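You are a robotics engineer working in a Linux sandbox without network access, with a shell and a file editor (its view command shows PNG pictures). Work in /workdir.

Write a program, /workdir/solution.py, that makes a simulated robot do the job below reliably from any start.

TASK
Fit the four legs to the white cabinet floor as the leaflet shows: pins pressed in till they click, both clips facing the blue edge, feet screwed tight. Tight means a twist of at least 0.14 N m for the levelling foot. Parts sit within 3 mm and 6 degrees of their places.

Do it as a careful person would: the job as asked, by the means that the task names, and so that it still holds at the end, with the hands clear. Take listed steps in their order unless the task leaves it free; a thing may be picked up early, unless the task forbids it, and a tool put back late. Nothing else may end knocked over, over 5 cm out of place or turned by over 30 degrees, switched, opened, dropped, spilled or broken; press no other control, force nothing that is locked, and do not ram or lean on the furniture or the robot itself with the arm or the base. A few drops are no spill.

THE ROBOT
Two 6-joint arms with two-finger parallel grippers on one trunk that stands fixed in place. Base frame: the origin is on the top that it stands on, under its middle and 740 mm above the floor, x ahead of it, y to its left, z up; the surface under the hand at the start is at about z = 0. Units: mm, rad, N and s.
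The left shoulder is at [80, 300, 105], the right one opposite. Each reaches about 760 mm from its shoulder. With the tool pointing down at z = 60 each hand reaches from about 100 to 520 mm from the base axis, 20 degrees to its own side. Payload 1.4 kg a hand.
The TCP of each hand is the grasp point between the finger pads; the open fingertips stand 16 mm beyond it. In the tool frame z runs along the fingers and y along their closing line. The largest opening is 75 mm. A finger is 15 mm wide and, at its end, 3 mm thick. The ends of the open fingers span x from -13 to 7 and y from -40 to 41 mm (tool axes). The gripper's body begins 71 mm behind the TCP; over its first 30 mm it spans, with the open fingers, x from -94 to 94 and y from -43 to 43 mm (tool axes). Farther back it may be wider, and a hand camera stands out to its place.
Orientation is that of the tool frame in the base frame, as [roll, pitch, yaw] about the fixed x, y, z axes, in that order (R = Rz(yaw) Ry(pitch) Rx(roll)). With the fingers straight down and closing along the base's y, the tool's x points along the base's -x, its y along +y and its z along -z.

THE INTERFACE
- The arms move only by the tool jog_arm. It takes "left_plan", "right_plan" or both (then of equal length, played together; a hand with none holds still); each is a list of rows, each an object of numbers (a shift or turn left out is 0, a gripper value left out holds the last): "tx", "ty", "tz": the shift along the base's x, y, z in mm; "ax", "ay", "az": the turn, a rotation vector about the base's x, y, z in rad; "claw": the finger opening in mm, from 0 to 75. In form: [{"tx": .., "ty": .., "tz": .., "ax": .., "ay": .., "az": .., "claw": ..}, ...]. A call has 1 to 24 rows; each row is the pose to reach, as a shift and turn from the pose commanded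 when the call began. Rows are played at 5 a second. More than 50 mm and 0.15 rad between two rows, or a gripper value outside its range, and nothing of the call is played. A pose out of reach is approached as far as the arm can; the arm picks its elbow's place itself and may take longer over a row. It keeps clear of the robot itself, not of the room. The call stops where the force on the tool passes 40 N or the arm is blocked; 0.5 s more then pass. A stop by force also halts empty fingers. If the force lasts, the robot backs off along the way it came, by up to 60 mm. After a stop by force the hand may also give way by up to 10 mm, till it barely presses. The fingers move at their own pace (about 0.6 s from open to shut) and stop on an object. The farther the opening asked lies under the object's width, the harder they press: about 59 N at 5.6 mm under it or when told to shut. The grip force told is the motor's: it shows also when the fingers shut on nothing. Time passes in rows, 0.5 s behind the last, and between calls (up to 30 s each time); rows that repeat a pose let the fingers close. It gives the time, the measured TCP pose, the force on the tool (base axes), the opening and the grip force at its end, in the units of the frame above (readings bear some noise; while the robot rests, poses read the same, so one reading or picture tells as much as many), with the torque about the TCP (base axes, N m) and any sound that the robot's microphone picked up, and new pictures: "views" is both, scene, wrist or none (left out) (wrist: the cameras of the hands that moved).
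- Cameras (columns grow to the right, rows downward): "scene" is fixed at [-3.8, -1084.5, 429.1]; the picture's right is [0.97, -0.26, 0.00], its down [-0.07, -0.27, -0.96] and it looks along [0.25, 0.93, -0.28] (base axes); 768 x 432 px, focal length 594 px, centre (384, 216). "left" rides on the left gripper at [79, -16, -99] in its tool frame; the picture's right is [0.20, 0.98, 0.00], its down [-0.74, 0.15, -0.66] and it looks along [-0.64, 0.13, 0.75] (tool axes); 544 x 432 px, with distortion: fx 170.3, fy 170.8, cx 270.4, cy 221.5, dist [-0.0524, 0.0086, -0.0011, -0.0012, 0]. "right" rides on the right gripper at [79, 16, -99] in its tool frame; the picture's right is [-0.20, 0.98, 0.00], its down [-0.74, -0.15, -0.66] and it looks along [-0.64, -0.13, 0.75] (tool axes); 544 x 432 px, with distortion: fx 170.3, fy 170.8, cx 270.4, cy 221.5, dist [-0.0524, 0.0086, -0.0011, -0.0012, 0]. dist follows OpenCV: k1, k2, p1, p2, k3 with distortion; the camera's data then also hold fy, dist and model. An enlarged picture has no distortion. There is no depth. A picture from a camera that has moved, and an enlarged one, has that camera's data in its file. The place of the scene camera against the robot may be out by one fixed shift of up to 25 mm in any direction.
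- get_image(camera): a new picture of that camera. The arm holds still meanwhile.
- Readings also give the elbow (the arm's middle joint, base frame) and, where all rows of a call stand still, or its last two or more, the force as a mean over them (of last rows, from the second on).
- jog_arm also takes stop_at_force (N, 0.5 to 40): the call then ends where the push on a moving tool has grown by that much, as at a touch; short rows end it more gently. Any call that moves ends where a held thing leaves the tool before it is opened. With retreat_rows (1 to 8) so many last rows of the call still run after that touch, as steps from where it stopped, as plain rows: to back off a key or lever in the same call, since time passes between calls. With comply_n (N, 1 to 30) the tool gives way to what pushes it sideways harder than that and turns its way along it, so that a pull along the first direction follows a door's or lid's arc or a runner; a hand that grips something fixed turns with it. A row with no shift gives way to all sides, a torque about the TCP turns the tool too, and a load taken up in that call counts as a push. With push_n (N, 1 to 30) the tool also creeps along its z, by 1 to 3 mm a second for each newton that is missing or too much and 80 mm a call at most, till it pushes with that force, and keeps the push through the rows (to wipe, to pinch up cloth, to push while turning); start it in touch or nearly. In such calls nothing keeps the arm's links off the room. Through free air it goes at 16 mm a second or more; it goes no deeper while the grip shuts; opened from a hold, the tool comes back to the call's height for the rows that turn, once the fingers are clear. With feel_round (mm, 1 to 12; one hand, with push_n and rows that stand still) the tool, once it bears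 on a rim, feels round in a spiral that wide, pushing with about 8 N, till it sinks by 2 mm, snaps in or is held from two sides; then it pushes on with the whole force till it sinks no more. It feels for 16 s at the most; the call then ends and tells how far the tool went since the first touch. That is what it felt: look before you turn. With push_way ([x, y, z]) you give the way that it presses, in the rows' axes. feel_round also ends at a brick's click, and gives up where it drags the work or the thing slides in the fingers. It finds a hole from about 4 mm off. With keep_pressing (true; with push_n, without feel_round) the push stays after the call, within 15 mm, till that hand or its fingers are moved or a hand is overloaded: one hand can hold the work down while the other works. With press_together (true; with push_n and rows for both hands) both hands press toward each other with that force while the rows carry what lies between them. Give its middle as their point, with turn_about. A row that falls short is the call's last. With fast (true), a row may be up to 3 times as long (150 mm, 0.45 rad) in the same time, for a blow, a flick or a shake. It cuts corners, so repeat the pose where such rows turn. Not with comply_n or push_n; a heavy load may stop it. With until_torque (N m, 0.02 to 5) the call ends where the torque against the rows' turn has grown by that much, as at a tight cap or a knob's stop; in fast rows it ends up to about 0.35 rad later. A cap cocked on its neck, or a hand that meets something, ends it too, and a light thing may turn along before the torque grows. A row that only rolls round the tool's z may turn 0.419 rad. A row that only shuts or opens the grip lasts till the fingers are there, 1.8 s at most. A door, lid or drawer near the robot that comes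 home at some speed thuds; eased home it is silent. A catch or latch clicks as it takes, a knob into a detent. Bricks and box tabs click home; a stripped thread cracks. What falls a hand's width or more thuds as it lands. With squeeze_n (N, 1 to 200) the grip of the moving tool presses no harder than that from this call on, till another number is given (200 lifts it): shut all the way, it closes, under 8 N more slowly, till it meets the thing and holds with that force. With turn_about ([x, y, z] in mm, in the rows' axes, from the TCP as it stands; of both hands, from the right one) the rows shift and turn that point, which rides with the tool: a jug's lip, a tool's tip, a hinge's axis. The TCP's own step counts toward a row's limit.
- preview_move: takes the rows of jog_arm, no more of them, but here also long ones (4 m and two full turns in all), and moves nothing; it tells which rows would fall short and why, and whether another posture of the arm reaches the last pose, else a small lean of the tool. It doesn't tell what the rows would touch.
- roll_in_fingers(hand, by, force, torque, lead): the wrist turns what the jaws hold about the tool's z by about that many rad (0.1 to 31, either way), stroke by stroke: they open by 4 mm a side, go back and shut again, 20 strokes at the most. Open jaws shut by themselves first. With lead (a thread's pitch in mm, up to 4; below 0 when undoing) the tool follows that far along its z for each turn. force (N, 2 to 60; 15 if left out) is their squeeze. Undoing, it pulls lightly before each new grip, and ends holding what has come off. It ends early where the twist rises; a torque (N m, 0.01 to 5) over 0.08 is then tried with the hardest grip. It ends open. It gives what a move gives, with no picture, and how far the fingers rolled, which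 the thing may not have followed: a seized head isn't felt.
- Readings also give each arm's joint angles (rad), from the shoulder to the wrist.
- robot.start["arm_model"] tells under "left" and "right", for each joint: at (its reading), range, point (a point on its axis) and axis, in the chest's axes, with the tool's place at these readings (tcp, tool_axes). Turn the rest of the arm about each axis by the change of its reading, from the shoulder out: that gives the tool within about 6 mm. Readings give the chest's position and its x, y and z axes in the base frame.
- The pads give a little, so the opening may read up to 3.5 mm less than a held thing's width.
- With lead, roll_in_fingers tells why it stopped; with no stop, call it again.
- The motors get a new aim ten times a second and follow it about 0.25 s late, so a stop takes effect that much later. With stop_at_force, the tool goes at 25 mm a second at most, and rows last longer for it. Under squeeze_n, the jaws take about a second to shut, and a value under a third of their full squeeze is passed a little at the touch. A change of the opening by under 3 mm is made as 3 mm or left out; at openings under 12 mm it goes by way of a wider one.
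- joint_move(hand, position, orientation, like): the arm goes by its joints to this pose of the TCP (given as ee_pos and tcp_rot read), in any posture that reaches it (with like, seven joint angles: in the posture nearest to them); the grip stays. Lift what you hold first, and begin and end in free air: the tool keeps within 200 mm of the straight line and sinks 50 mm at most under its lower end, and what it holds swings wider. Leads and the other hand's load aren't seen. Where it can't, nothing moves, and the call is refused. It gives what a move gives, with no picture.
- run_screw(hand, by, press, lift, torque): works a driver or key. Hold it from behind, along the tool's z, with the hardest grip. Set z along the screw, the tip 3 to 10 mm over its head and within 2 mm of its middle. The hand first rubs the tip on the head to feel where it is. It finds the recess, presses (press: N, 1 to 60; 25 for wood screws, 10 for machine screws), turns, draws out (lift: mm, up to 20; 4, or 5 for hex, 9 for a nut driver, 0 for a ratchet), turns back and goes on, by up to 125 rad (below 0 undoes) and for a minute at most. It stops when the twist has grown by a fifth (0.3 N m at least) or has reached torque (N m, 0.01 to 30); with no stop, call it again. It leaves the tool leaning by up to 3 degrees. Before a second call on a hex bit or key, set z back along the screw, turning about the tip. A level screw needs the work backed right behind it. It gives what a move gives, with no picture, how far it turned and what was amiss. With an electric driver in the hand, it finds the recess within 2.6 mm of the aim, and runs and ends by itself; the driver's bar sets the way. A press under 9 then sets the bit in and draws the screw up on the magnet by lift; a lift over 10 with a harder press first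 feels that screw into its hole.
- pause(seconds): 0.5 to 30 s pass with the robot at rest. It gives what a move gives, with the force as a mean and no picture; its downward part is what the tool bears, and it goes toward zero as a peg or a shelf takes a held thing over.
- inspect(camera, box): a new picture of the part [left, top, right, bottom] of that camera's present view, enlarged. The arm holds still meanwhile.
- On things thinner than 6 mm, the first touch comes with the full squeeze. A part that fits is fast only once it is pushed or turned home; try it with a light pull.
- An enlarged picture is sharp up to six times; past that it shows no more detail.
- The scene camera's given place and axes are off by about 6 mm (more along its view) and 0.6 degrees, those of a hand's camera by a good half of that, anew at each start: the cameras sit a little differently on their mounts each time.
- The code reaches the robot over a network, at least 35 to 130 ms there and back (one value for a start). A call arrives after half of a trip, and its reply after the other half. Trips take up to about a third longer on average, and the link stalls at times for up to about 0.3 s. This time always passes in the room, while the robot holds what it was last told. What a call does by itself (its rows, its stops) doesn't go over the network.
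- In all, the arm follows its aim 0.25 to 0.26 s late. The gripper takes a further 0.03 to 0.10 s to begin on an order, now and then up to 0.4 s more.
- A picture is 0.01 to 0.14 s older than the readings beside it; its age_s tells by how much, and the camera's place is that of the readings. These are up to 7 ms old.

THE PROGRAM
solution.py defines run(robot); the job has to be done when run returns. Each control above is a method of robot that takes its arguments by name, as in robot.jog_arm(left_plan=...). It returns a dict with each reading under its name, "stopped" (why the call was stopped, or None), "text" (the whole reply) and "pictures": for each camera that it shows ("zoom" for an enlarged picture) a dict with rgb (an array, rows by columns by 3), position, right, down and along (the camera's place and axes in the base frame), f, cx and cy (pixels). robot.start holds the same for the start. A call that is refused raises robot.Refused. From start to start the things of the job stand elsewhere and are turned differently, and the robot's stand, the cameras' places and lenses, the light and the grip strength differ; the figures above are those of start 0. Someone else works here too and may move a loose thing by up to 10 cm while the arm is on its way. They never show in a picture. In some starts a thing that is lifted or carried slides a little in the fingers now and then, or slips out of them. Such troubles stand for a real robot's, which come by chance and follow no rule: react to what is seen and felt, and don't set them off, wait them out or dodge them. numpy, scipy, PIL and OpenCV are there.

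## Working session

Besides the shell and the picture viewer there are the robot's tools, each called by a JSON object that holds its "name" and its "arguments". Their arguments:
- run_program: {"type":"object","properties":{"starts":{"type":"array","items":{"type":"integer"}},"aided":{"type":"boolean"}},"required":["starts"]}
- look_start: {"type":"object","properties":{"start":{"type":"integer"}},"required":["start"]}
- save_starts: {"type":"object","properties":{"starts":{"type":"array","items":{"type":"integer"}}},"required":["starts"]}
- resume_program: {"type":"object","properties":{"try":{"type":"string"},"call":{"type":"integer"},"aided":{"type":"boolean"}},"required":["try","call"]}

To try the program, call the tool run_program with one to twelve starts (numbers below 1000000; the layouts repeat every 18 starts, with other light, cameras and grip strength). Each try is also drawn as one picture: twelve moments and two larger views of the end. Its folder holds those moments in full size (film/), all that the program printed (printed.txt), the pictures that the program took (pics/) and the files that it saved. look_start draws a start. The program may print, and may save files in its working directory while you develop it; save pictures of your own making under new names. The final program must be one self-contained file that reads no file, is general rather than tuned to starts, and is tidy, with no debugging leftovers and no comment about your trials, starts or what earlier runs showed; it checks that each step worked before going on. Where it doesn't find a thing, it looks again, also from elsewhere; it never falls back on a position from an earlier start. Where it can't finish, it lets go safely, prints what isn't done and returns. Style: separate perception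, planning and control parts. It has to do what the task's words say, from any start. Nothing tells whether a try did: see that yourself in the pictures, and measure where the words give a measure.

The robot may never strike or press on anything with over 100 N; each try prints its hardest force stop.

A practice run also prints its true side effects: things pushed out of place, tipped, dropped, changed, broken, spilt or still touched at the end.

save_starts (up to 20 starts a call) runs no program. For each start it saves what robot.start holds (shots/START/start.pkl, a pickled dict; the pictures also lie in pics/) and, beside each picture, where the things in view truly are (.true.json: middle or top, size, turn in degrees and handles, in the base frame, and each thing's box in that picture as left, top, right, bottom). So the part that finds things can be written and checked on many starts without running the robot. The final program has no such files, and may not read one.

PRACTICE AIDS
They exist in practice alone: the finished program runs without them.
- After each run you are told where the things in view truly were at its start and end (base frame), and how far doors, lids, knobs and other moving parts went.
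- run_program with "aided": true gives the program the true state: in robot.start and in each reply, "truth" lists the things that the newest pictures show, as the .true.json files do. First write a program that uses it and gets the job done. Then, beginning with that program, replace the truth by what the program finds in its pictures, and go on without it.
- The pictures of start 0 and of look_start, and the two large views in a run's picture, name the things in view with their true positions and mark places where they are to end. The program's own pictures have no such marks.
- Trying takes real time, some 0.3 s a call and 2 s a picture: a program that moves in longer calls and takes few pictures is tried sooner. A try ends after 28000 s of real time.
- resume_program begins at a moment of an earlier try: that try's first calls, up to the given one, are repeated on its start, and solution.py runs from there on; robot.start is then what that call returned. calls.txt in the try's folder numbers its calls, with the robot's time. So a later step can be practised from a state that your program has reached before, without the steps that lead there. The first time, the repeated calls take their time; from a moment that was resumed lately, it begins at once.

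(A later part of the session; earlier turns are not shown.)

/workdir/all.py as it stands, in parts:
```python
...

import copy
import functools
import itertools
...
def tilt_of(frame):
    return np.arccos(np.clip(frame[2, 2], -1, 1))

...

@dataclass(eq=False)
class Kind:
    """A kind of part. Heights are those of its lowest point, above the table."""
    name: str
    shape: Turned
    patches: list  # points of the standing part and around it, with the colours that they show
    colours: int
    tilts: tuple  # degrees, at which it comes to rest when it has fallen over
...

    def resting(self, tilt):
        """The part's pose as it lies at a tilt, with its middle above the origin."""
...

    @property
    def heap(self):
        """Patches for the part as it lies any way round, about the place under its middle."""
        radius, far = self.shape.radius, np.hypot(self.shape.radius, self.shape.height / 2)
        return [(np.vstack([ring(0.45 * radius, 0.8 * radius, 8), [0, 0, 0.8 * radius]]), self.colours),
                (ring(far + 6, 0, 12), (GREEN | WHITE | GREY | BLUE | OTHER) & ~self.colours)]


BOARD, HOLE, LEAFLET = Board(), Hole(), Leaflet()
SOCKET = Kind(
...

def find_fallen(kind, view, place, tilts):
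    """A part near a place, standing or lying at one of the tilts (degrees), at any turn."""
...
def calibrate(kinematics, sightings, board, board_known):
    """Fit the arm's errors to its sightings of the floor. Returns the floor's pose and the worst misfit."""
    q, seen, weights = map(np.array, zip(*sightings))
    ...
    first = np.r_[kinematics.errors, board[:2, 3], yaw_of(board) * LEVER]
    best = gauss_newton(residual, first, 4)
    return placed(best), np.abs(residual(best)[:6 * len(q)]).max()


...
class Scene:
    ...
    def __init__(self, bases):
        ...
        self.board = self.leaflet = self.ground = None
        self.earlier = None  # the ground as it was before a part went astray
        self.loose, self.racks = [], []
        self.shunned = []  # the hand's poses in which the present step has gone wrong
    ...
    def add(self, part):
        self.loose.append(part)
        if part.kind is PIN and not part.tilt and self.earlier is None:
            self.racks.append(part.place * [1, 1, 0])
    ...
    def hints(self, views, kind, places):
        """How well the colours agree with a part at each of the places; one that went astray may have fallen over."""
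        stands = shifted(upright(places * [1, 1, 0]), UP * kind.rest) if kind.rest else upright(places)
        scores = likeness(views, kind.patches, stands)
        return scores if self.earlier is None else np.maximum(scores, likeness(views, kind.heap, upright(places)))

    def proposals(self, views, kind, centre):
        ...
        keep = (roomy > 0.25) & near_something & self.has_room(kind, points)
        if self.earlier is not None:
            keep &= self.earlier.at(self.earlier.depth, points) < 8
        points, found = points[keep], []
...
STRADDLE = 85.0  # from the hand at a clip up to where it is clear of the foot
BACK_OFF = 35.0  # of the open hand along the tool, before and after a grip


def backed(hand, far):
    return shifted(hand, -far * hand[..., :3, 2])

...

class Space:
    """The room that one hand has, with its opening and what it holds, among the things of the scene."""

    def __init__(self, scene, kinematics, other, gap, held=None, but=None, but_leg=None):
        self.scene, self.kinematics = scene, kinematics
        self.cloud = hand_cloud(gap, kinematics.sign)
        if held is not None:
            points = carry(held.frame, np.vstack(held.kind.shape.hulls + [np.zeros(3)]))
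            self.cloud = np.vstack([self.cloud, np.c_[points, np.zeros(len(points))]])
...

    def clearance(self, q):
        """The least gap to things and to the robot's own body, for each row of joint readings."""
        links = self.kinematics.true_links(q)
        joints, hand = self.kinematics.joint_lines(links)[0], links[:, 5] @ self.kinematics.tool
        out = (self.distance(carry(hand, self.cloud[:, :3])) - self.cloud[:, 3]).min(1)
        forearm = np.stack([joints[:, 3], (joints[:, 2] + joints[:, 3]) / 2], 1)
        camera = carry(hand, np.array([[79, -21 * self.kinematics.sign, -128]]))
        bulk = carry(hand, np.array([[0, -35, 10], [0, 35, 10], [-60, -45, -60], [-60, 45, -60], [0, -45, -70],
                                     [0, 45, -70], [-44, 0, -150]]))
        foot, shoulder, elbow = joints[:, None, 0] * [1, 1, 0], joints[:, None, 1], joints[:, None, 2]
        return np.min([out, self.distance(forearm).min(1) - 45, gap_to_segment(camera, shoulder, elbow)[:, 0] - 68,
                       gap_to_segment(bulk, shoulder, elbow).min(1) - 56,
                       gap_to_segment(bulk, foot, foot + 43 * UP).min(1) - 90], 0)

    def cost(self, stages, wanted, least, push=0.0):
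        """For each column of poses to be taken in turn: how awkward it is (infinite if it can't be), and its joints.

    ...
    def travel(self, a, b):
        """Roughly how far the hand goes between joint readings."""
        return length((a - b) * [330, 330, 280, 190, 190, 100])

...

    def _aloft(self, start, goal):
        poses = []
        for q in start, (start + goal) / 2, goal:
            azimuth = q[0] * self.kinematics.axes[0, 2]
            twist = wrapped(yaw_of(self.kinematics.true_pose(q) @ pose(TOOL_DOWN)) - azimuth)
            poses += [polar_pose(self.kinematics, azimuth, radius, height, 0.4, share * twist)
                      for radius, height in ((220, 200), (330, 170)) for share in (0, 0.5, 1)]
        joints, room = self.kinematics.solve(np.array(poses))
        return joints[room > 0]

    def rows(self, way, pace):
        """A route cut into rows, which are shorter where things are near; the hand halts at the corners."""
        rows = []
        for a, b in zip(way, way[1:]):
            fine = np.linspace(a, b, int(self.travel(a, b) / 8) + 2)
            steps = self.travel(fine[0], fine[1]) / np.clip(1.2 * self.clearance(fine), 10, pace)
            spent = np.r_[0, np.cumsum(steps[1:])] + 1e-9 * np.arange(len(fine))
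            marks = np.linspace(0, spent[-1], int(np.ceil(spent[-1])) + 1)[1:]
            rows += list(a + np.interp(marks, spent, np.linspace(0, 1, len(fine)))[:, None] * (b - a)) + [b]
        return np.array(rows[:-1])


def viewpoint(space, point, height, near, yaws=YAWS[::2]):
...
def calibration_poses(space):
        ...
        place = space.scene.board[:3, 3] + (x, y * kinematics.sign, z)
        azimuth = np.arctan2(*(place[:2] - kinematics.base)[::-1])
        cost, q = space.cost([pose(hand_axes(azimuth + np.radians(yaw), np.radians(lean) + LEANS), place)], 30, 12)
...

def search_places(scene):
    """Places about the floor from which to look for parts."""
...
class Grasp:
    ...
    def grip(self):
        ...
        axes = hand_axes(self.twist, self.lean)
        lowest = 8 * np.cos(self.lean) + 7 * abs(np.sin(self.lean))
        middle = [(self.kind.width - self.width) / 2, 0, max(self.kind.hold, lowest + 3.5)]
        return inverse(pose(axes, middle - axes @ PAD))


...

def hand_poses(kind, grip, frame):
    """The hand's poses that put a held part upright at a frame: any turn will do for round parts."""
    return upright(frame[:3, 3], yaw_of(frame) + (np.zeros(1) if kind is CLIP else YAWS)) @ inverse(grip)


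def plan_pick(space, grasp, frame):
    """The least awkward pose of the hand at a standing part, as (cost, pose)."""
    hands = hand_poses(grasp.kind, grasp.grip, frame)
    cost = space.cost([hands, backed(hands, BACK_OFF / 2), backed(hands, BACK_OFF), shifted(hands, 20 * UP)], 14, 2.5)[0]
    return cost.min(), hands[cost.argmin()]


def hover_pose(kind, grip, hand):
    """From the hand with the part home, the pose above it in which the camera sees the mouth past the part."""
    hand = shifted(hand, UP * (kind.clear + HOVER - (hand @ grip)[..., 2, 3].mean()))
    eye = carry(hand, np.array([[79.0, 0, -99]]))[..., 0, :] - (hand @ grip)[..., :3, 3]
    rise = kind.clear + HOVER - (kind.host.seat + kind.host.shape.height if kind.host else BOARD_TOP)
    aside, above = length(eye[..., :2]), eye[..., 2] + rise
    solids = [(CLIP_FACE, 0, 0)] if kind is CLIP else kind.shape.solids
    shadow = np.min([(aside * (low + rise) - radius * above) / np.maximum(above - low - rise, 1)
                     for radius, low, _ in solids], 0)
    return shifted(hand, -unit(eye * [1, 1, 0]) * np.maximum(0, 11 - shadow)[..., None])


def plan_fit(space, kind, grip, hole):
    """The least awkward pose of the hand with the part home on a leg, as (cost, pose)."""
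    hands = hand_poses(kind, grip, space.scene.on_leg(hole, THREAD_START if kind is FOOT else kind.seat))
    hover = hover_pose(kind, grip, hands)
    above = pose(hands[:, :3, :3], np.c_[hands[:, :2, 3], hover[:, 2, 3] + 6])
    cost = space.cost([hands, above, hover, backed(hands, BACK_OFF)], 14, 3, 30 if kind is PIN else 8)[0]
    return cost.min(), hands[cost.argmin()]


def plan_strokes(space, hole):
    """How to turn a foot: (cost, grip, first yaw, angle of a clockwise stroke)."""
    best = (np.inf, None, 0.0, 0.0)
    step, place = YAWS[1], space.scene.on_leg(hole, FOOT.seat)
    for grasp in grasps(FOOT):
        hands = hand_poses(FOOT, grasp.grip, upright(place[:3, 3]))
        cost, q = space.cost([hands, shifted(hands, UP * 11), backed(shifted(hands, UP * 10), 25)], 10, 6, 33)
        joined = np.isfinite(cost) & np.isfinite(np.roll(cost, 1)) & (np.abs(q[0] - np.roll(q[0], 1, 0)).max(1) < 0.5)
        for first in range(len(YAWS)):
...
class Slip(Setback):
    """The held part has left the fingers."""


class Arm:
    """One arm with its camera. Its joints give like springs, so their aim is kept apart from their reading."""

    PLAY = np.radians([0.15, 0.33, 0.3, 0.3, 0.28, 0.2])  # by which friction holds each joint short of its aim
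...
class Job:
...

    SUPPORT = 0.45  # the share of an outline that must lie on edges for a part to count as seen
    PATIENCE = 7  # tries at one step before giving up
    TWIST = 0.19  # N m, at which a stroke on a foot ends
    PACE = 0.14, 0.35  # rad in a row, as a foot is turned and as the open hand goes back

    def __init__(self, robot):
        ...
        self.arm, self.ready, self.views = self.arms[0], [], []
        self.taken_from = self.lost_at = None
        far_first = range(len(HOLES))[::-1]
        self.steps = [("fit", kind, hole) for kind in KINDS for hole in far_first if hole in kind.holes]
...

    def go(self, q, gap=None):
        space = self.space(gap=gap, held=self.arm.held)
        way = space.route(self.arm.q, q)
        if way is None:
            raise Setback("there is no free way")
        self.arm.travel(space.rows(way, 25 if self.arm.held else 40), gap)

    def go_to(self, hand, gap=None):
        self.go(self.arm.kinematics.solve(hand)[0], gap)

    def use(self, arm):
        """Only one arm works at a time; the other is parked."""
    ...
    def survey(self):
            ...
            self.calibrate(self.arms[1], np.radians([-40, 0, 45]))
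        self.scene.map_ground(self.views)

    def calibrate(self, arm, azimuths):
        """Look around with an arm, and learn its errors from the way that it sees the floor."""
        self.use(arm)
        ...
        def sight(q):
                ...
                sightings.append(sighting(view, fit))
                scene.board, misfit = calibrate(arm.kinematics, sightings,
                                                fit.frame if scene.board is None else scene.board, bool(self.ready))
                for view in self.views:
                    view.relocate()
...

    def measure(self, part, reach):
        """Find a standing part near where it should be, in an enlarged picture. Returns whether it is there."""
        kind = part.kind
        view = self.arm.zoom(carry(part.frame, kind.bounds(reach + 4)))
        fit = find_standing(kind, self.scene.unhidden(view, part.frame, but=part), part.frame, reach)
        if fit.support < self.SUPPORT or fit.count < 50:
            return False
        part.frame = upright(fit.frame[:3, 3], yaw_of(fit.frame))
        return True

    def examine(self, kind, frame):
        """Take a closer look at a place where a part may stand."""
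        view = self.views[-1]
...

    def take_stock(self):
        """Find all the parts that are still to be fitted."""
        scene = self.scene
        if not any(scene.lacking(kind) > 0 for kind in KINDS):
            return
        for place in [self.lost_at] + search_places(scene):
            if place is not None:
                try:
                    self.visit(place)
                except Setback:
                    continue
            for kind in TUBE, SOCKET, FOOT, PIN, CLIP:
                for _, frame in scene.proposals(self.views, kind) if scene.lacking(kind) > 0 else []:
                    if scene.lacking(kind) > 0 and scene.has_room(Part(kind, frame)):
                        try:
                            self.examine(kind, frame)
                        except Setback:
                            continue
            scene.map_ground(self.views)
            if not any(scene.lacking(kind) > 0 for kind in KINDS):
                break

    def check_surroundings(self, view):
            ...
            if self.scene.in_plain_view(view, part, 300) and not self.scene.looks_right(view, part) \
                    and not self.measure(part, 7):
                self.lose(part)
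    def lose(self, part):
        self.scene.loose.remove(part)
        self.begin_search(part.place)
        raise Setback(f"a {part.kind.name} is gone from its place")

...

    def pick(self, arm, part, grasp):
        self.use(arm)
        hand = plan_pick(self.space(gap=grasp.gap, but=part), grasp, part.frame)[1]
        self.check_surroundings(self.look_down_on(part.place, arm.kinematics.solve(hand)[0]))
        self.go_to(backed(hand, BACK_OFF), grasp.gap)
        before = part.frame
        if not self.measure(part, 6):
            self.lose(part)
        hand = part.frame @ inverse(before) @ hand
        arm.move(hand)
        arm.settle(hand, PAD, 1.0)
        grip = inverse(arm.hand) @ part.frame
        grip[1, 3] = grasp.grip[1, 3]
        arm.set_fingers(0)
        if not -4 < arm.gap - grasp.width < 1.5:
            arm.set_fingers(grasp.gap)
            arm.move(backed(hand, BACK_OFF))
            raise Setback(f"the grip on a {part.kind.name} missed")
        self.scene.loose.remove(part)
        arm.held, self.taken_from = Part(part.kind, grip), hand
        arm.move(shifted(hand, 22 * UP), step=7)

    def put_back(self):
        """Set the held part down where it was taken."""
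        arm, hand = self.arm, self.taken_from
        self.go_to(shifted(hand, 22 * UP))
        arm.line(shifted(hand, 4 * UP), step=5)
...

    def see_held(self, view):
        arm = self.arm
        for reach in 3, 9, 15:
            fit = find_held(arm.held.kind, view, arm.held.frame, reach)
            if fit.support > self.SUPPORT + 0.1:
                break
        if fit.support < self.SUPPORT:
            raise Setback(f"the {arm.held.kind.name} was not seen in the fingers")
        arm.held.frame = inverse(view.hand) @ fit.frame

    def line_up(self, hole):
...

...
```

```bash
cd /workdir && cat > p3.py <<'EOF'
from ed import *
# ---------------- planning
sub('50','''BACK_OFF = 35.0  # of the open hand along the tool, before and after a grip
''','''BACK_OFF = 35.0  # of the open hand along the tool, before and after a grip
LIFT = 22.0  # of a part as it is taken up
LOW_LEANS = np.radians([-38, 47])  # as far as the hand can lean with its fingertips at the table
DETOUR = 30.0  # the cost of setting a part down to take it anew
''')
sub('50','''        self.scene, self.kinematics = scene, kinematics
        self.cloud''','''        self.scene, self.kinematics, self.held = scene, kinematics, held
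        self.cloud''')
sub('50',"np.vstack(held.kind.shape.hulls + [np.zeros(3)])","np.vstack([held.kind.shape.corners, np.zeros(3)])")
method('50','clearance','''
    def clearance(self, q):
        """The least gap to things and to the robot's own body, for each row of joint readings."""
        links = self.kinematics.true_links(q)
        joints, hand = self.kinematics.joint_lines(links)[0], links[:, 5] @ self.kinematics.tool
        forearm = np.stack([joints[:, 3], (joints[:, 2] + joints[:, 3]) / 2], 1)
        camera = carry(hand, np.array([[70, -18 * self.kinematics.sign, -129]]))
        bulk = carry(hand, np.vstack([lattice(0, (-35, 35), 10), lattice(-60, (-45, 45), -60),
                                      lattice(0, (-45, 45), -70), [-44, 0, -150]]))
        foot, shoulder, elbow = joints[:, None, 0] * [1, 1, 0], joints[:, None, 1], joints[:, None, 2]
        gaps = [self.distance(carry(hand, self.cloud[:, :3])) - self.cloud[:, 3], self.distance(forearm) - 45,
                gap_to_segment(camera, shoulder, elbow) - 77, gap_to_segment(camera, foot, foot + 40 * UP) - 116,
                gap_to_segment(bulk, shoulder, elbow) - 64, gap_to_segment(bulk, foot, foot + 40 * UP) - 86,
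                gap_to_segment(bulk, foot + (0, -75, 14), foot + (0, 75, 14)) - 66]
        return np.hstack(gaps).min(1)
''')
method('50','route','''
    def _shortfall(self, q, ends, at_ends, margin):
        """By how much each row lacks a margin of room; near the ends of a way, no more is asked than they have."""
        allowed = at_ends - 1.5 + 0.25 * np.maximum(0, self.travel(q[:, None], ends) - 50)
        return np.minimum(margin, allowed.min(1)) - self.clearance(q)

    def _between(self, a, b):
        return np.linspace(a, b, int(self.travel(a, b) / 8) + 2)

    def route(self, start, goal):
        """Joint readings to pass from start to goal, with as much room as can be had; None if there is no way."""
        nodes = np.vstack([start, goal, self._raised(start), self._raised(goal), self._aloft(start, goal)])
        ends, span = (nodes[:2], self.clearance(nodes[:2])), self.travel(nodes[:, None], nodes) + 25

        @functools.cache
        def blocked(a, b, margin):
            return self._shortfall(self._between(nodes[a], nodes[b]), *ends, margin).max() > 0

        for margin in (20, 12, 6):
            usable = self._shortfall(nodes, *ends, margin) <= 0
            graph = span * np.outer(usable, usable)
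            for _ in range(250):
                way = cheapest_way(graph)
                if way is None:
                    break
                step = next(((a, b) for a, b in zip(way, way[1:]) if blocked(a, b, margin)), None)
                if step is None:
                    return nodes[way]
                graph[step] = graph[step[::-1]] = 0
        return None

    def low_route(self, start, goal):
        """A route that keeps the held part close above what is under it, so that it can't fall far; None if none does."""
        ends = np.array([start, goal])
        places, nodes = self._carrying(ends)
        clear = in_batches(self.clearance, nodes, 400)
        usable = (clear > 10) | (np.arange(len(nodes)) < 2)
        places, nodes, clear = places[usable], nodes[usable], clear[usable]
        price = 1 + (places - self.scene.on_surface(places))[:, 2] / 16 + 8 * np.maximum(0, 1 - clear / 18) ** 2
        a, b = cKDTree(places).query_pairs(30, output_type="ndarray").T
        span = self.travel(nodes[a], nodes[b])
        a, b, span = a[span < 110], b[span < 110], span[span < 110]
        way = cheapest_way(coo_matrix((span * (price[a] + price[b]), (a, b)), shape=(len(nodes),) * 2))
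        if way is None:
            return None
        way = nodes[way]
        for _ in range(2):
            way[1:-1] = (way[:-2] + 2 * way[1:-1] + way[2:]) / 4
        fine = np.vstack([self._between(a, b) for a, b in zip(way, way[1:])])
        return way if self._shortfall(fine, ends, clear[:2], 7).max() <= 0 else None

    def _carrying(self, ends):
        """The held part's places and the joints, at both ends and on a grid over which the hand turns between them."""
        base, hands = self.kinematics.base, self.kinematics.true_pose(ends)
        places = (hands @ self.held.frame)[:, :3, 3]
        low, high = places.min(0) - 110, places.max(0) + (110, 110, 25)
        grid = lattice(np.arange(low[0], high[0], 16), np.arange(low[1], high[1], 16), np.arange(18, high[2], 18))
        grid = grid[self.distance(grid) > 12]
        far = length(grid[:, None, :2] - places[:, :2]) + 1e-6
        share = far[:, 0] / far.sum(1)
        yaws = np.array([yaw_of(hand @ pose(TOOL_DOWN)) for hand in hands])
        twists = wrapped(yaws - bearing(places[:, :2] - base))
        first, last = turn(np.outer(-yaws, UP)) @ hands[:, :3, :3]
        axes = (turn(np.outer(bearing(grid[:, :2] - base) + np.interp(share, (0, 1), twists), UP))
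                @ turn(np.outer(share, turn_vector(last @ first.T))) @ first)
        q, room = self.kinematics.solve(pose(axes, grid - axes @ self.held.place))
        return np.vstack([places, grid[room > 0]]), np.vstack([ends, q[room > 0]])
''')
method('50','_aloft','''
    def _aloft(self, start, goal):
        poses = []
        for q, aside in [((start + goal) / 2, 0), *itertools.product((start, goal), (0, -0.45, 0.45))]:
            azimuth = q[0] * self.kinematics.axes[0, 2]
            twist = wrapped(yaw_of(self.kinematics.true_pose(q) @ pose(TOOL_DOWN)) - azimuth)
            poses += [polar_pose(self.kinematics, azimuth + aside, radius, height, 0.4, share * twist)
                      for radius, height in ((220, 200), (330, 170)) for share in (0, 0.5, 1)]
        joints, room = self.kinematics.solve(np.array(poses))
        return joints[room > 0]
''')
method('50','rows','''
    def rows(self, way, pace):
        """A route cut into rows, which are shorter where things are near; the hand lingers at the bends."""
        fine = np.vstack([self._between(a, b) for a, b in zip(way, way[1:])])
        runs = np.diff(fine, axis=0) * self.REACHES
        steps = length(runs) / np.clip(1.2 * self.clearance(fine[1:]), 10, pace)
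        bends = np.flatnonzero(length(runs[1:-1]) < 1e-9) + 1
        steps[bends] = length(unit(runs[bends + 1]) - unit(runs[bends - 1]))
        spent = np.r_[0, np.cumsum(steps + 1e-9)]
        marks = np.linspace(0, spent[-1], int(np.ceil(spent[-1])) + 1)[1:]
        return np.stack([np.interp(marks, spent, joint) for joint in fine.T], 1)
''')
sub('50','''among the things of the scene."""
''','''among the things of the scene."""

    REACHES = np.array([330, 330, 280, 190, 190, 100])  # mm per rad, by which each joint moves the hand
''')
sub('50',"length((a - b) * [330, 330, 280, 190, 190, 100])","length((a - b) * self.REACHES)")
sub('50','''class Space:
''','''def cheapest_way(graph):
    """The nodes that lead from node 0 to node 1, or None."""
    before, way = dijkstra(graph, directed=False, indices=1, return_predecessors=True)[1], [0]
    while way[-1] != 1:
        if before[way[-1]] < 0:
            return None
        way.append(before[way[-1]])
    return way


class Space:
''')
sub('50',"azimuth = np.arctan2(*(place[:2] - kinematics.base)[::-1])","azimuth = bearing(place[:2] - kinematics.base)")
sub('50','''@dataclass(eq=False)
class Grasp:
    """A way to hold a kind of part. A clip's plate is then turned by twist from the camera's side."""
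    kind: Kind
    lean: float
    twist: float = 0.0
''','''@dataclass(frozen=True)
class Grasp:
    """A way to hold a kind of part, leaning from its axis. A clip's plate is turned by twist from the camera's side."""
    kind: Kind
    lean: float
    twist: float = 0.0
    fallen: bool = False
''')
sub('50','''    @property
    def gap(self):
        return self.width + OPENING
''','''    @property
    def widest(self):
        """The most that may come between the fingers."""
        return max(self.width, 2 * self.kind.shape.radius * self.fallen)

    @property
    def gap(self):
        return self.widest + OPENING
''')
sub('50','''        lowest = 8 * np.cos(self.lean) + 7 * abs(np.sin(self.lean))''','''        lowest = 8 * abs(np.cos(self.lean)) + 7 * abs(np.sin(self.lean))''')
sub('50','''        return inverse(pose(axes, middle - axes @ PAD))
''','''        return inverse(backed(pose(axes, middle - axes @ PAD), 6.5 * (self.fallen and self.kind is PIN)))
''')
method('50','grasps','''
def grasps(part):
    kind, tilt = part.kind, part.tilt
    leans, twists = np.r_[LEANS, np.radians([-6, -14, 46])], (0, -20, 20, 90, 180, 270)
    if tilt:
        leans, twists = np.r_[leans, np.radians([-38, -30, -20, 0, 20]) + tilt, np.radians([47, 40, 30, 15, 0]) - tilt], (0, 180)
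    return [Grasp(kind, wrapped(lean), np.radians(twist), bool(tilt))
            for lean in leans for twist in (twists if kind is CLIP else (0,))]


def lean_of(grip):
    """The lean of the hand that has a held part upright."""
    return np.arctan2(-grip[0, 2], -grip[2, 2])
''')
method('50','hand_poses','''
def hand_poses(kind, grip, frame):
    """The hand's poses that have a held part at a frame: any turn about its axis will do for round parts."""
    return frame @ upright(np.zeros(3), np.zeros(1) if kind is CLIP else YAWS) @ inverse(grip)
''')
method('50','plan_pick','''
def plan_pick(space, grasp, frame):
    """The least awkward pose of the hand at a loose part, as (cost, pose)."""
    hands = hand_poses(grasp.kind, grasp.grip, frame)
    stages = [hands, backed(hands, BACK_OFF / 2), backed(hands, BACK_OFF), shifted(hands, LIFT * UP)]
    cost = space.cost(stages, 14, 1.5 if grasp.fallen else 2.5)[0] + 10 * np.abs(hands[:, 2, 1])
    return cost.min(), hands[cost.argmin()]


def plan_set_down(space, held, near):
    """The hand's pose that leaves a held part on a free place, as upright as can be; None if there is none.

    A part that can't be stood up is laid with its top toward the arm, from where it can be stood up next.
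    """
    scene, kind, middle = space.scene, held.kind, space.scene.board[:3, 3]
    places = scene.on_surface(middle + lattice(np.arange(-240, 241, 30), np.arange(-360, 361, 30), 0))
    rims = scene.on_surface((places[:, None] + ring(45, 0, 8)).reshape(-1, 3))[:, 2].reshape(-1, 8)
    places = places[(space.distance(places + 45 * UP) > 44) & (np.ptp(rims, axis=1) == 0)]
    radius = length(places[:, :2] - space.kinematics.base)
    remote = (length(places - near) + length(places - middle) + 3 * np.abs(radius - 320)) / 300
    leans = np.unique(np.clip(np.r_[lean_of(held.frame), np.radians(np.arange(-40, 50, 6))], *LOW_LEANS))
    grid = lattice(YAWS[::2], leans)
    loads = pose(hand_axes(grid[:, 0], grid[:, 1])) @ held.frame
    loads[:, :3, 3] = -loads[:, :3, 2] * kind.shape.height / 2
    loads[:, 2, 3] -= carry(loads, kind.shape.corners)[..., 2].min(1)
    tilts = np.arccos(np.clip(loads[:, 2, 2], -1, 1))
    unsteady = np.abs(tilts[:, None] - np.abs(np.radians(kind.tilts + (0,) * (kind is not PIN)))).min(1)
    options = [(np.inf, None)]
    for index in np.argsort(remote)[:14]:
        hands = shifted(loads, places[index]) @ inverse(held.frame)
        cost = space.cost([hands, backed(hands, BACK_OFF), shifted(hands, LIFT * UP)], 14, 1.5)[0]
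        outward = unit(loads[:, :2, 2]) @ unit(places[index, :2] - space.kinematics.base)
        cost += remote[index] + 5 * tilts + 8 * unsteady + 20 * (unsteady > 0.3) + 3 * (tilts > 0.3) * (1 + outward)
        options.append((cost.min(), hands[cost.argmin()]))
    return min(options, key=lambda option: option[0])[1]
''')
sub('50','''    hover = hover_pose(kind, grip, hands)
    above''','''    if kind is not PIN and not -0.33 < lean_of(grip) < 0.87:
        return np.inf, hands[0]
    hover = hover_pose(kind, grip, hands)
    above''')
sub('50','''    for grasp in grasps(FOOT):
        hands = hand_poses(FOOT, grasp.grip, upright(place[:3, 3]))
''','''    for grasp in grasps(Part(FOOT, place)):
        hands = hand_poses(FOOT, grasp.grip, upright(place[:3, 3]))
''')
sub('50','''def plan_strokes(''','''def plan_fetch(scene, spaces, kind, hole):
    """Which part to take for a leg and how, so that the other parts suit the other legs: (arm, part, grasp) or None.

    spaces: for each arm, a function that gives its Space; the first arm is preferred.
    """
    holes, parts = scene.open_holes(kind), [part for part in scene.loose if part.kind is kind]

    @functools.cache
    def fitting(arm, grasp, leg):
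        direct = plan_fit(spaces[arm](grasp.gap, but_leg=leg), kind, grasp.grip, leg)[0] + grasp.awkwardness
        return min(direct, DETOUR + 10 * abs(grasp.lean))

    costs, ways = np.zeros((len(holes), len(parts))), {}
    for column, part in enumerate(parts):
        picks = [(plan_pick(spaces[arm](grasp.gap, but=part), grasp, part.frame)[0] + 0.3 * rank, arm, grasp)
                 for rank, arm in enumerate(spaces) for grasp in grasps(part)]
        for row, leg in enumerate(holes):
            options = [(cost + fitting(arm, grasp, leg), arm, grasp) for cost, arm, grasp in picks if np.isfinite(cost)]
            if options:
                cost, arm, grasp = min(options, key=lambda option: option[0])
                costs[row, column] = cost + length(part.place - scene.on_leg(leg, 0)[:3, 3]) / 400 - 1000 * (1 + (leg == hole))
                ways[row, column] = arm, part, grasp
    return next((ways.get(pair) for pair in zip(*linear_sum_assignment(costs)) if holes[pair[0]] == hole), None)


def plan_strokes(''')
# ---------------- scene
sub('40',"        self.earlier = None  # the ground as it was before a part went astray\n","        self.earlier = None  # the ground as it was mapped before the present search\n        self.astray = set()  # the kinds of which a part has left its place\n")
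sub('40',"not part.tilt and self.earlier is None","not part.tilt and self.on_surface(part.place[None])[0, 2] == 0")
sub('40','''        stands = shifted(upright(places * [1, 1, 0]), UP * kind.rest) if kind.rest else upright(places)
        scores = likeness(views, kind.patches, stands)
        return scores if self.earlier is None else np.maximum(scores, likeness(views, kind.heap, upright(places)))
''','''        scores = likeness(views, kind.patches, kind.standing(places))
        return np.maximum(scores, likeness(views, kind.heap, upright(places))) if kind in self.astray else scores
''')
sub('40',"        if self.earlier is not None:\n","        if kind in self.astray:\n")
sub('20','''    def resting(self, tilt):''','''    def standing(self, places):
        """The part's pose as it stands at places of a surface, or in its rack."""
        return upright(places * [1, 1, 0] + UP * self.rest if self.rest else places)

    def resting(self, tilt):''')
method('30','find_fallen','''
def find_astray(kind, view, place):
    """A part near a place of a surface, standing or fallen over, at any turn."""
    priors = [upright(place, np.radians(np.arange(0, 360, 360 if tilt == 180 else 5))) @ kind.resting(np.radians(tilt))
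              for tilt in kind.tilts]
    fallen = locate(kind.shape, view, np.concatenate(priors), spread([12, 12, 4], 5, 5), np.eye(6)[:2] * 16, 1.6)
    return max(find_resting(kind, view, kind.standing(place), 14), fallen, key=lambda fit: fit.merit)
''')
sub('10',"    return np.arccos(np.clip(frame[2, 2], -1, 1))","    return np.arccos(np.clip(frame[..., 2, 2], -1, 1))")
sub('50',"    tilts = np.arccos(np.clip(loads[:, 2, 2], -1, 1))\n","    tilts = tilt_of(loads)\n")
# ---------------- control
sub('60','''    """The held part has left the fingers."""
''','''    """The held part has left the fingers."""


class Impasse(Exception):
    """The job can't go on."""
''')
# ---------------- job
sub('70','''    SUPPORT = 0.45  # the share of an outline that must lie on edges for a part to count as seen
    PATIENCE = 7 ''','''    PATIENCE = 10 ''')
sub('70',"PACE = 0.14, 0.35","PACE = 0.25, 0.4")
sub('70',"        self.taken_from = self.lost_at = None\n","        self.taken_from = self.search_from = None\n")
method('70','go','''
    def go(self, q, gap=None):
        arm = self.arm
        space = self.space(gap=gap, held=arm.held)
        way = space.low_route(arm.q, q) if arm.held else None
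        if way is None:
            way = space.route(arm.q, q)
        if way is None:
            raise Setback("there is no free way")
        arm.travel(space.rows(way, 25 if arm.held else 40), gap)
''')
sub('70','''        self.scene.map_ground(self.views)

    def calibrate''','''        self.scene.map_ground(self.views)
        self.take_stock()

    def calibrate''')
sub('70','''                scene.board, misfit = calibrate(arm.kinematics, sightings,
                                                fit.frame if scene.board is None else scene.board, bool(self.ready))
''','''                board = fit.frame if scene.board is None else scene.board
                scene.board = calibrate(arm.kinematics, sightings, board, bool(self.ready))
''')
sub('30','''Returns the floor's pose and the worst misfit."""''','''Returns the floor's pose."""''')
sub('30','''    best = gauss_newton(residual, first, 4)
    return placed(best), np.abs(residual(best)[:6 * len(q)]).max()''','''    best = gauss_newton(residual, first, 4)
    kinematics.set_errors(best[:count])
    return placed(best)''')
method('70','measure','''
    def measure(self, part, reach):
        """Find a loose part near where it should be, in an enlarged picture. Returns its pose as seen, or None."""
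        kind = part.kind
        view = self.arm.zoom(carry(part.frame, kind.bounds(reach + 4)))
        fit = find_resting(kind, self.scene.unhidden(view, part.frame, but=part), part.frame, reach)
        if not fit.convinces(50):
            return None
        seen = tidied(kind, fit.frame)
        part.frame = self.scene.grounded(kind, seen)
        return seen
''')
method('70','examine','''
    def examine(self, kind, place):
        """Take a closer look at a place where a part may be."""
        scene, view, part = self.scene, self.views[-1], Part(kind, kind.standing(place))
        if view.kinematics is not self.arm.kinematics or length(view.q - self.arm.q) > 0.01 \\
                or not scene.in_plain_view(view, part, 270):
            self.visit(place)
        views = scene.unexplained(sorted(self.views, key=lambda view: view.distance(part.frame))[:5])
        places = scene.on_surface(place + lattice(np.arange(-18, 19, 2), np.arange(-18, 19, 2), 0))
        hints = scene.hints(views, kind, places) * scene.has_room(kind, places)
        if hints.max() < 0.4:
            return
        place = places[hints.argmax()]
        part.frame = kind.standing(place)
        if kind in scene.astray:
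            view = self.arm.zoom(place + np.vstack([kind.bounds(18), ring(kind.shape.height / 2 + 22, 10)]))
            fit = find_astray(kind, scene.unhidden(view, part.frame), place)
            if not fit.convinces(50):
                return
            part.frame = tidied(kind, fit.frame)
        if self.measure(part, 9) is not None and scene.has_room(kind, part.middle[None])[0]:
            scene.add(part)
''')
method('70','take_stock','''
    def take_stock(self):
        """Look for all the parts that are still to be fitted and whose places aren't known."""
        scene, examined = self.scene, {kind: [] for kind in KINDS}
        first, self.search_from = self.search_from, None
        for lookout_place in search_places(scene, first):
            if not any(scene.lacking(kind) > 0 for kind in KINDS):
                break
            with contextlib.suppress(Setback):
                self.visit(lookout_place)
            for kind in TUBE, SOCKET, FOOT, PIN, CLIP:
                centre = first if first is not None and kind in scene.astray else scene.board[:3, 3]
                for place in scene.proposals(self.views, kind, centre) if self.views and scene.lacking(kind) > 0 else []:
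                    if scene.lacking(kind) > 0 and scene.has_room(kind, place[None])[0] \\
                            and all(length(place - other) > 12 for other in examined[kind]):
                        examined[kind].append(place)
                        with contextlib.suppress(Setback):
                            self.examine(kind, place)
            scene.map_ground(self.views)
        scene.astray = {kind for kind in scene.astray if scene.lacking(kind) > 0}
''')
sub('10',"import copy\n","import contextlib\nimport copy\n")
method('50','search_places','''
def search_places(scene, first):
    """Places from which to look for parts: the given one, if any, and others about the floor."""
    places = list(scene.board[:3, 3] + lattice((-30, 90, -150), (230, -230, 0), 0))
    return places if first is None else [first] + sorted(places, key=lambda place: length(place - first))
''')
sub('70',"and not self.measure(part, 7):","and self.measure(part, 7) is None:")
sub('70',"        self.begin_search(part.place)\n","        self.begin_search(part.kind, part.place)\n")
method('70','begin_search','''
    def begin_search(self, kind, place):
        """A part has gone astray near a place, so the pictures taken so far are out of date."""
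        self.scene.astray.add(kind)
        self.scene.earlier, self.views, self.search_from = self.scene.ground, [], place * [1, 1, 0]
''')
method('70','choose','''
    def fetch(self, kind, hole):
        """Take up a part for a leg, after a search if one is called for."""
        scene = self.scene
        for searches in range(3):
            if self.search_from is not None or searches:
                self.take_stock()
            if any(part.kind is kind for part in scene.loose):
                break
            scene.shunned += [view.hand for view in self.views[-12:]]
            scene.earlier, self.views = scene.ground, []
        else:
            raise Impasse(f"no {kind.name} is to be found")
        arms = sorted(self.ready, key=lambda arm: arm is not self.arm)
        choice = plan_fetch(scene, {arm: functools.partial(self.space, arm) for arm in arms}, kind, hole)
        if choice is None:
            self.begin_search(kind, next(part.place for part in scene.loose if part.kind is kind))
            scene.loose = [part for part in scene.loose if part.kind is not kind]
            raise Setback(f"no hand can get at a {kind.name}")
        self.pick(*choice)
''')
method('70','pick','''
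    def pick(self, arm, part, grasp):
        self.use(arm)
        planned = part.frame
        hand = plan_pick(self.space(gap=grasp.gap, but=part), grasp, planned)[1]
        self.check_surroundings(self.look_down_on(part.middle * [1, 1, 0], arm.kinematics.solve(hand)[0]))
        self.go_to(backed(hand, BACK_OFF), grasp.gap)
        seen = self.measure(part, 6)
        if seen is None:
            self.lose(part)
        if length(difference(seen, planned) * np.repeat([1, 0.25], 3)) > 12:
            raise Setback(f"a {part.kind.name} has shifted")
        hand = seen @ inverse(planned) @ hand
        arm.move(hand)
        arm.settle(hand, PAD, 1.0)
        grip = inverse(arm.hand) @ seen
        grip[1, 3] += (grasp.grip[1] - grip[1]) @ [0, 0, part.kind.hold, 1] if not part.tilt else 0
        arm.set_fingers(0)
        if not grasp.width - 4 < arm.gap < grasp.widest + 1.5:
            arm.set_fingers(grasp.gap)
            arm.move(backed(hand, BACK_OFF))
            raise Setback(f"the grip on a {part.kind.name} missed")
        self.scene.loose.remove(part)
        arm.held, self.taken_from = Part(part.kind, grip), seen
        arm.move(shifted(hand, LIFT * UP), step=7)
''')
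sub('70','''        grip[1, 3] += (grasp.grip[1] - grip[1]) @ [0, 0, part.kind.hold, 1] if not part.tilt else 0
''','''        grip[1, 3] = grasp.grip[1, 3]
''')
method('70','put_back','''
    def set_down(self):
        """Leave the held part where it can be taken anew: a pin in its rack, anything else on a free place."""
        arm, kind = self.arm, self.arm.held.kind
        if kind is PIN and not tilt_of(self.taken_from):
            hand = self.taken_from @ inverse(arm.held.frame)
        else:
            hand = plan_set_down(self.space(gap=arm.gap + OPENING), arm.held, arm.load[:3, 3])
        if hand is None:
            raise Setback(f"there is no place for the {kind.name}")
        self.go_to(shifted(hand, LIFT * UP))
        arm.line(shifted(hand, 4 * UP), step=5)
        arm.line(hand, 3)
        self.begin_search(kind, Part(kind, arm.load).middle)
        self.let_go()
''')
method('70','see_held','''
    def see_held(self, view):
        """Measure how the part sits in the fingers; it may have slid or swung there."""
        arm, fits = self.arm, []
        for reach, swings in (3, [0]), (9, [0]), (15, [0]), (9, range(-40, 41, 5)):
            fits.append(find_held(arm.held.kind, view, arm.held.frame, reach, swings))
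            if fits[-1].support > Fit.ENOUGH + 0.1:
                break
        fit = max(fits, key=lambda fit: fit.merit)
        if not fit.convinces(25):
            raise Setback(f"the {arm.held.kind.name} was not seen in the fingers")
        arm.held.frame = inverse(view.hand) @ fit.frame
''')
sub('70',"if host.support < self.SUPPORT or host.count < 30:","if not host.convinces(30):")
sub('70','''            self.put_back()
            raise Setback(f"the {kind.name} can't be brought to its place")''','''            self.set_down()
            raise Setback(f"the {kind.name} can't be brought to its place as it is held")''')
sub('70',"if fit.support > self.SUPPORT - 0.05 and fit.count > 40:","if fit.support > Fit.ENOUGH - 0.05 and fit.count > 40:")
sub('70',"            self.begin_search(prior[:3, 3])\n","            self.begin_search(kind, prior[:3, 3])\n")
sub('70','''                self.take_stock()
                self.pick(*self.choose(kind, hole))
''','''                self.fetch(kind, hole)
''')
sub('70',"for _ in range(8):\n            turn_by","for _ in range(12):\n            turn_by")
method('70','recover','''
    def recover(self, setback, kind):
        """After a setback: stop pressing and let go of what is fixed. A part that has failed thrice is taken anew."""
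        arm = self.arm
        self.scene.shunned.append(arm.hand)
        if isinstance(setback, Slip):
            self.begin_search(kind, arm.hand[:3, 3])
        arm.relax()
        if isinstance(setback, Slip):
            arm.move(backed(arm.hand, BACK_OFF))
        if arm.shut and arm.held is None:
            arm.set_fingers(max(arm.gap, kind.width) + OPENING)
        if arm.held and len(self.scene.shunned) % 3 == 0:
            self.set_down()
''')
method('70','carry_out','''
    def carry_out(self, action, kind, hole):
        self.scene.shunned, setback = [], None
        for _ in range(self.PATIENCE):
            try:
                if setback:
                    self.recover(setback, kind)
                return getattr(self, action)(kind, hole)
            except Setback as trouble:
                setback = trouble
        raise Impasse(setback)
''')
method('70','withdraw','''
    def withdraw(self):
        """Let go of anything that is still held, and take the hand away from the work."""
        arm = self.arm
        arm.relax()
        if arm.held:
            self.set_down()
        elif arm.shut:
            arm.set_fingers(arm.gap + OPENING)
        self.go(parked(arm.kinematics))
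''')
method('70','run','''
def run(robot):
    job = Job(robot)
    for phase in job.work, job.withdraw:
        try:
            phase()
        except (Setback, Impasse, robot.Refused) as trouble:
            print(f"Stopped: {trouble}")
    left = [f"{action} the {kind.name} of leg {hole + 1}" for action, kind, hole in job.steps]
    print(f"Not done: {', '.join(left)}" if left else "All four legs are fitted.")
''')
EOF
cp -r src old/src_v5_mid && python p3.py && cat src/[1-9]*.py > all.py && python -c "import all" && python - <<'EOF'
import pickle,numpy as np
s=pickle.load(open('/workdir/shots/0/start.pkl','rb'));print(np.round(s['arm_model']['left']['range'],2))
EOF
```

```text
[[-2.58  3.02]
 [-1.54  2.06]
 [ 0.    0.  ]
 [ 0.03  3.05]
 [-1.54  1.54]
 [ 0.03  3.11]
 [-2.06  2.06]]
```

```bash
cd /workdir && cat > p4.py <<'EOF'
from ed import *
sub('70','''            if length(carry(arm.hand, PAD[None])[0, :2] - self.scene.on_leg(hole, 0)[:2, 3]) > 20:
                raise
''','''            if length(carry(arm.hand, PAD[None])[0, :2] - self.scene.on_leg(hole, 0)[:2, 3]) > 20:
                raise
            arm.move(backed(arm.hand, BACK_OFF))
            arm.set_fingers(kind.width + OPENING)
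''')
method('70','inspect_leg','''
    def inspect_leg(self, hole, look):
        """The pose that look() fits to an enlarged picture of a leg, from here or from elsewhere; None if it fails."""
        for looks in range(3):
            if looks:
                self.scene.shunned.append(self.arm.hand)
                top = max(part.place[2] + part.kind.shape.height for part in self.scene.leg(hole))
                self.look_down_on(self.scene.on_leg(hole, top)[:3, 3], height=top + 55)
            fit = look()
            if fit.support > Fit.ENOUGH - 0.05 and fit.count > 40:
                return fit.frame
        return None
''')
method('70','see_on_leg','''
    def see_on_leg(self, kind, hole):
        """The pose of the topmost part on a leg, or None if it isn't there."""
        scene = self.scene
        prior = scene.on_leg(hole, scene.fitted[hole][kind])

        def look():
            view = scene.unhidden(self.arm.zoom(carry(prior, kind.bounds(10))), prior, but_leg=hole)
            if kind is CLIP:
                return find_clip_on_leg(view.without([(scene.on_leg(hole, TUBE.seat), TUBE_OVER_CLIP)], 1), prior)
            return find_on_leg(kind, view, prior)

        return self.inspect_leg(hole, look)

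    def confirm(self, kind, hole):
        """The pose of the part just put on a leg. If it isn't there, it has gone astray."""
        frame = self.see_on_leg(kind, hole)
        if frame is None:
            del self.scene.fitted[hole][kind]
            self.begin_search(kind, self.scene.on_leg(hole, 0)[:3, 3])
            raise Setback(f"a {kind.name} is not on its leg")
        return frame
''')
sub('70',"axis = carry(self.see_on_leg(FOOT, hole), UP[None] * FOOT.hold)[0]","axis = carry(self.confirm(FOOT, hole), UP[None] * FOOT.hold)[0]")
sub('70',"frame = self.see_on_leg(kind, hole)\n        if kind is not FOOT","frame = self.confirm(kind, hole)\n        if kind is not FOOT")
sub('70',"            frame = self.see_on_leg(kind, hole)\n            home =","            frame = self.confirm(kind, hole)\n            home =")
sub('70','''            foot = self.see_on_leg(FOOT, hole)
''','''            foot = self.see_on_leg(FOOT, hole)
            if foot is None:
                raise Setback("a foot was not seen")
''')
method('70','recover','''
    def recover(self, setback, kind, take_anew):
        """After a setback: stop pressing, let go of what is fixed, and set a part down that is to be taken anew."""
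        arm = self.arm
        self.scene.shunned.append(arm.hand)
        if isinstance(setback, Slip):
            self.begin_search(kind, arm.hand[:3, 3])
            arm.move(backed(arm.hand, BACK_OFF))
        arm.relax()
        if arm.shut and arm.held is None:
            arm.set_fingers(max(arm.gap, kind.width) + OPENING)
        if arm.held and take_anew:
            self.set_down()
''')
method('70','carry_out','''
    def carry_out(self, action, kind, hole):
        self.scene.shunned, setback = [], None
        for tries in range(self.PATIENCE):
            try:
                if setback:
                    self.recover(setback, kind, take_anew=tries % 3 == 0)
                return getattr(self, action)(kind, hole)
            except Setback as trouble:
                setback = trouble
        raise Impasse(setback)
''')
s=open('src/dev.py').read()
def r(a,b):
    global s
    assert a in s,a;s=s.replace(a,b)
r("""def locate(shape,view,prior,doubt,ways,tries=3):
    t=time.time();f=_locate(shape,view,prior,doubt,ways,tries);name=next((k.name for k in KINDS if k.shape is shape),'pin' if shape is PIN_HEAD else 'hole')
""","""def locate(shape,view,priors,doubt,ways,step=.8):
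    t=time.time();f=_locate(shape,view,priors,doubt,ways,step);name=next((k.name for k in KINDS if k.shape is shape),'pin' if shape is PIN_HEAD else 'clip' if shape is CLIP_RING else 'plate' if shape is CLIP_PLATE else 'hole')
    P=np.reshape(priors,(-1,4,4));prior=P[length(difference(P,f.frame)).argmin()]
""")
r("at {f.frame[:3,3]} d","at {f.frame[:3,3]} {'t%.0f/%.0f'%(np.degrees(tilt_of(f.frame)),np.degrees(bearing(f.frame[:3,2]))) if tilt_of(f.frame)>.1 else 'y%.0f'%np.degrees(yaw_of(f.frame)) if name in ('plate','clip') else ''} d")
r("prior=prior,doubt=doubt","prior=prior,priors=priors,step=step,doubt=doubt")
r("brief(r[0]),f'misfit {r[1]:.1f}')","brief(r))")
r("""def proposals(s,views,kind):
    t=time.time();r=_proposals(s,views,kind);say('proposals',kind.name,' '.join(f'{a:.2f}@{f[0,3]:.0f},{f[1,3]:.0f}' for a,f in r)""","""def proposals(s,views,kind,centre):
    t=time.time();r=_proposals(s,views,kind,centre);say('proposals',kind.name,' '.join(f'{f[0]:.0f},{f[1]:.0f}' for f in r)""")
r("raise Setback('enough')","raise Impasse('enough')")
r("""def recover(s,e):
    if SNAP: 
        s.arm.look();say('TRUTH',odd())
    return _recover(s,e)""","""def recover(s,e,*a,**k):
    if SNAP: 
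        s.arm.look();say('TRUTH',odd())
    return _recover(s,e,*a,**k)""")
r("except Setback as e:","except (Setback,Impasse) as e:")
r("'handiest','lose')","'handiest','lose','confirm')")
s=s.replace("_init=Job.__init__","""_low=Space.low_route
def low_route(s,a,b):
    t=time.time();w=_low(s,a,b);say('low_route',None if w is None else (s.kinematics.true_pose(w)@s.held.frame)[::2,2,3].round().astype(int).tolist(),f'{time.time()-t:.1f}s');return w
Space.low_route=low_route
_init=Job.__init__""")
open('src/dev.py','w').write(s)
s=open('mock.py').read()
r("""def locate(shape,view,prior,doubt,ways,tries=3):
    f=prior
    if shape is CLIP.shape and""","""class Fake:
    def __init__(s,f): s.frame=f;s.support=.8;s.count=100;s.merit=50
    def convinces(s,n): return True
find_plate=lambda view,fit:fit
def locate(shape,view,priors,doubt,ways,step=3):
    P=np.reshape(priors,(-1,4,4));f=prior=P[len(P)//2]
    if shape is CLIP_RING and""")
r("return types.SimpleNamespace(frame=f,support=.8,count=100)","return Fake(f)")
r("def recover(s,e): print","def recover(s,e,*a,**k): print");r("_rec(s,e)","_rec(s,e,*a,**k)")
r("""_ch=Job.choose
def choose(s,*a):
    r=_ch(s,*a);print""","""_low=Space.low_route
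def low_route(s,a,b):
    w=_low(s,a,b)
    if w is None: print('H',end='')
    return w
Space.low_route=low_route
_ch=plan_fetch
def plan_fetch(*a):
    r=_ch(*a);print""")
r("Job.choose=choose\n","")
r("180-tilt_of(r[0])","180-np.degrees(tilt_of(r[0]))")
open('mock.py','w').write(s)
EOF
python p4.py && time OMP_NUM_THREADS=1 python mock.py 0 1
```

```text
0: lacking [0, 0, 0, 0, 0] l0 l0 l0 l0 l10 r0 Hl0 r0 l0 Hl20 
  SETBACK fit tube 2 a tube has shiftedl20 Hl0 l0 
  SETBACK fit tube 0 a tube has shiftedl0 l20 Hr0 l20 
  SETBACK fit foot 3 a foot has shiftedl20 [l sweep170 lean10] r20 [r sweep120 lean20] r20 [l sweep180 lean0] r10 [r sweep180 lean0] [r drag0] [r drag0] [l drag0] [l drag0] All four legs are fitted.
calls 639 sim 1079 cpu 39
1: lacking [0, 0, 0, 0, 0] l0 l0 l0 l0 l0 l0 l0 l0 Hl0 Hl15 l0 l0 Hl0q-20 l0 Hl10 H[l sweep180 lean0] l10 [l sweep180 lean0] l10 H[l sweep130 lean0] l10 
  SETBACK fit foot 0 a foot has shiftedl10 [l sweep130 lean0] [l drag0] [l drag0] [l drag0] [l drag0] All four legs are fitted.
calls 626 sim 1028 cpu 33
real	1m11.766s
user	1m11.338s
sys	0m0.408s
```

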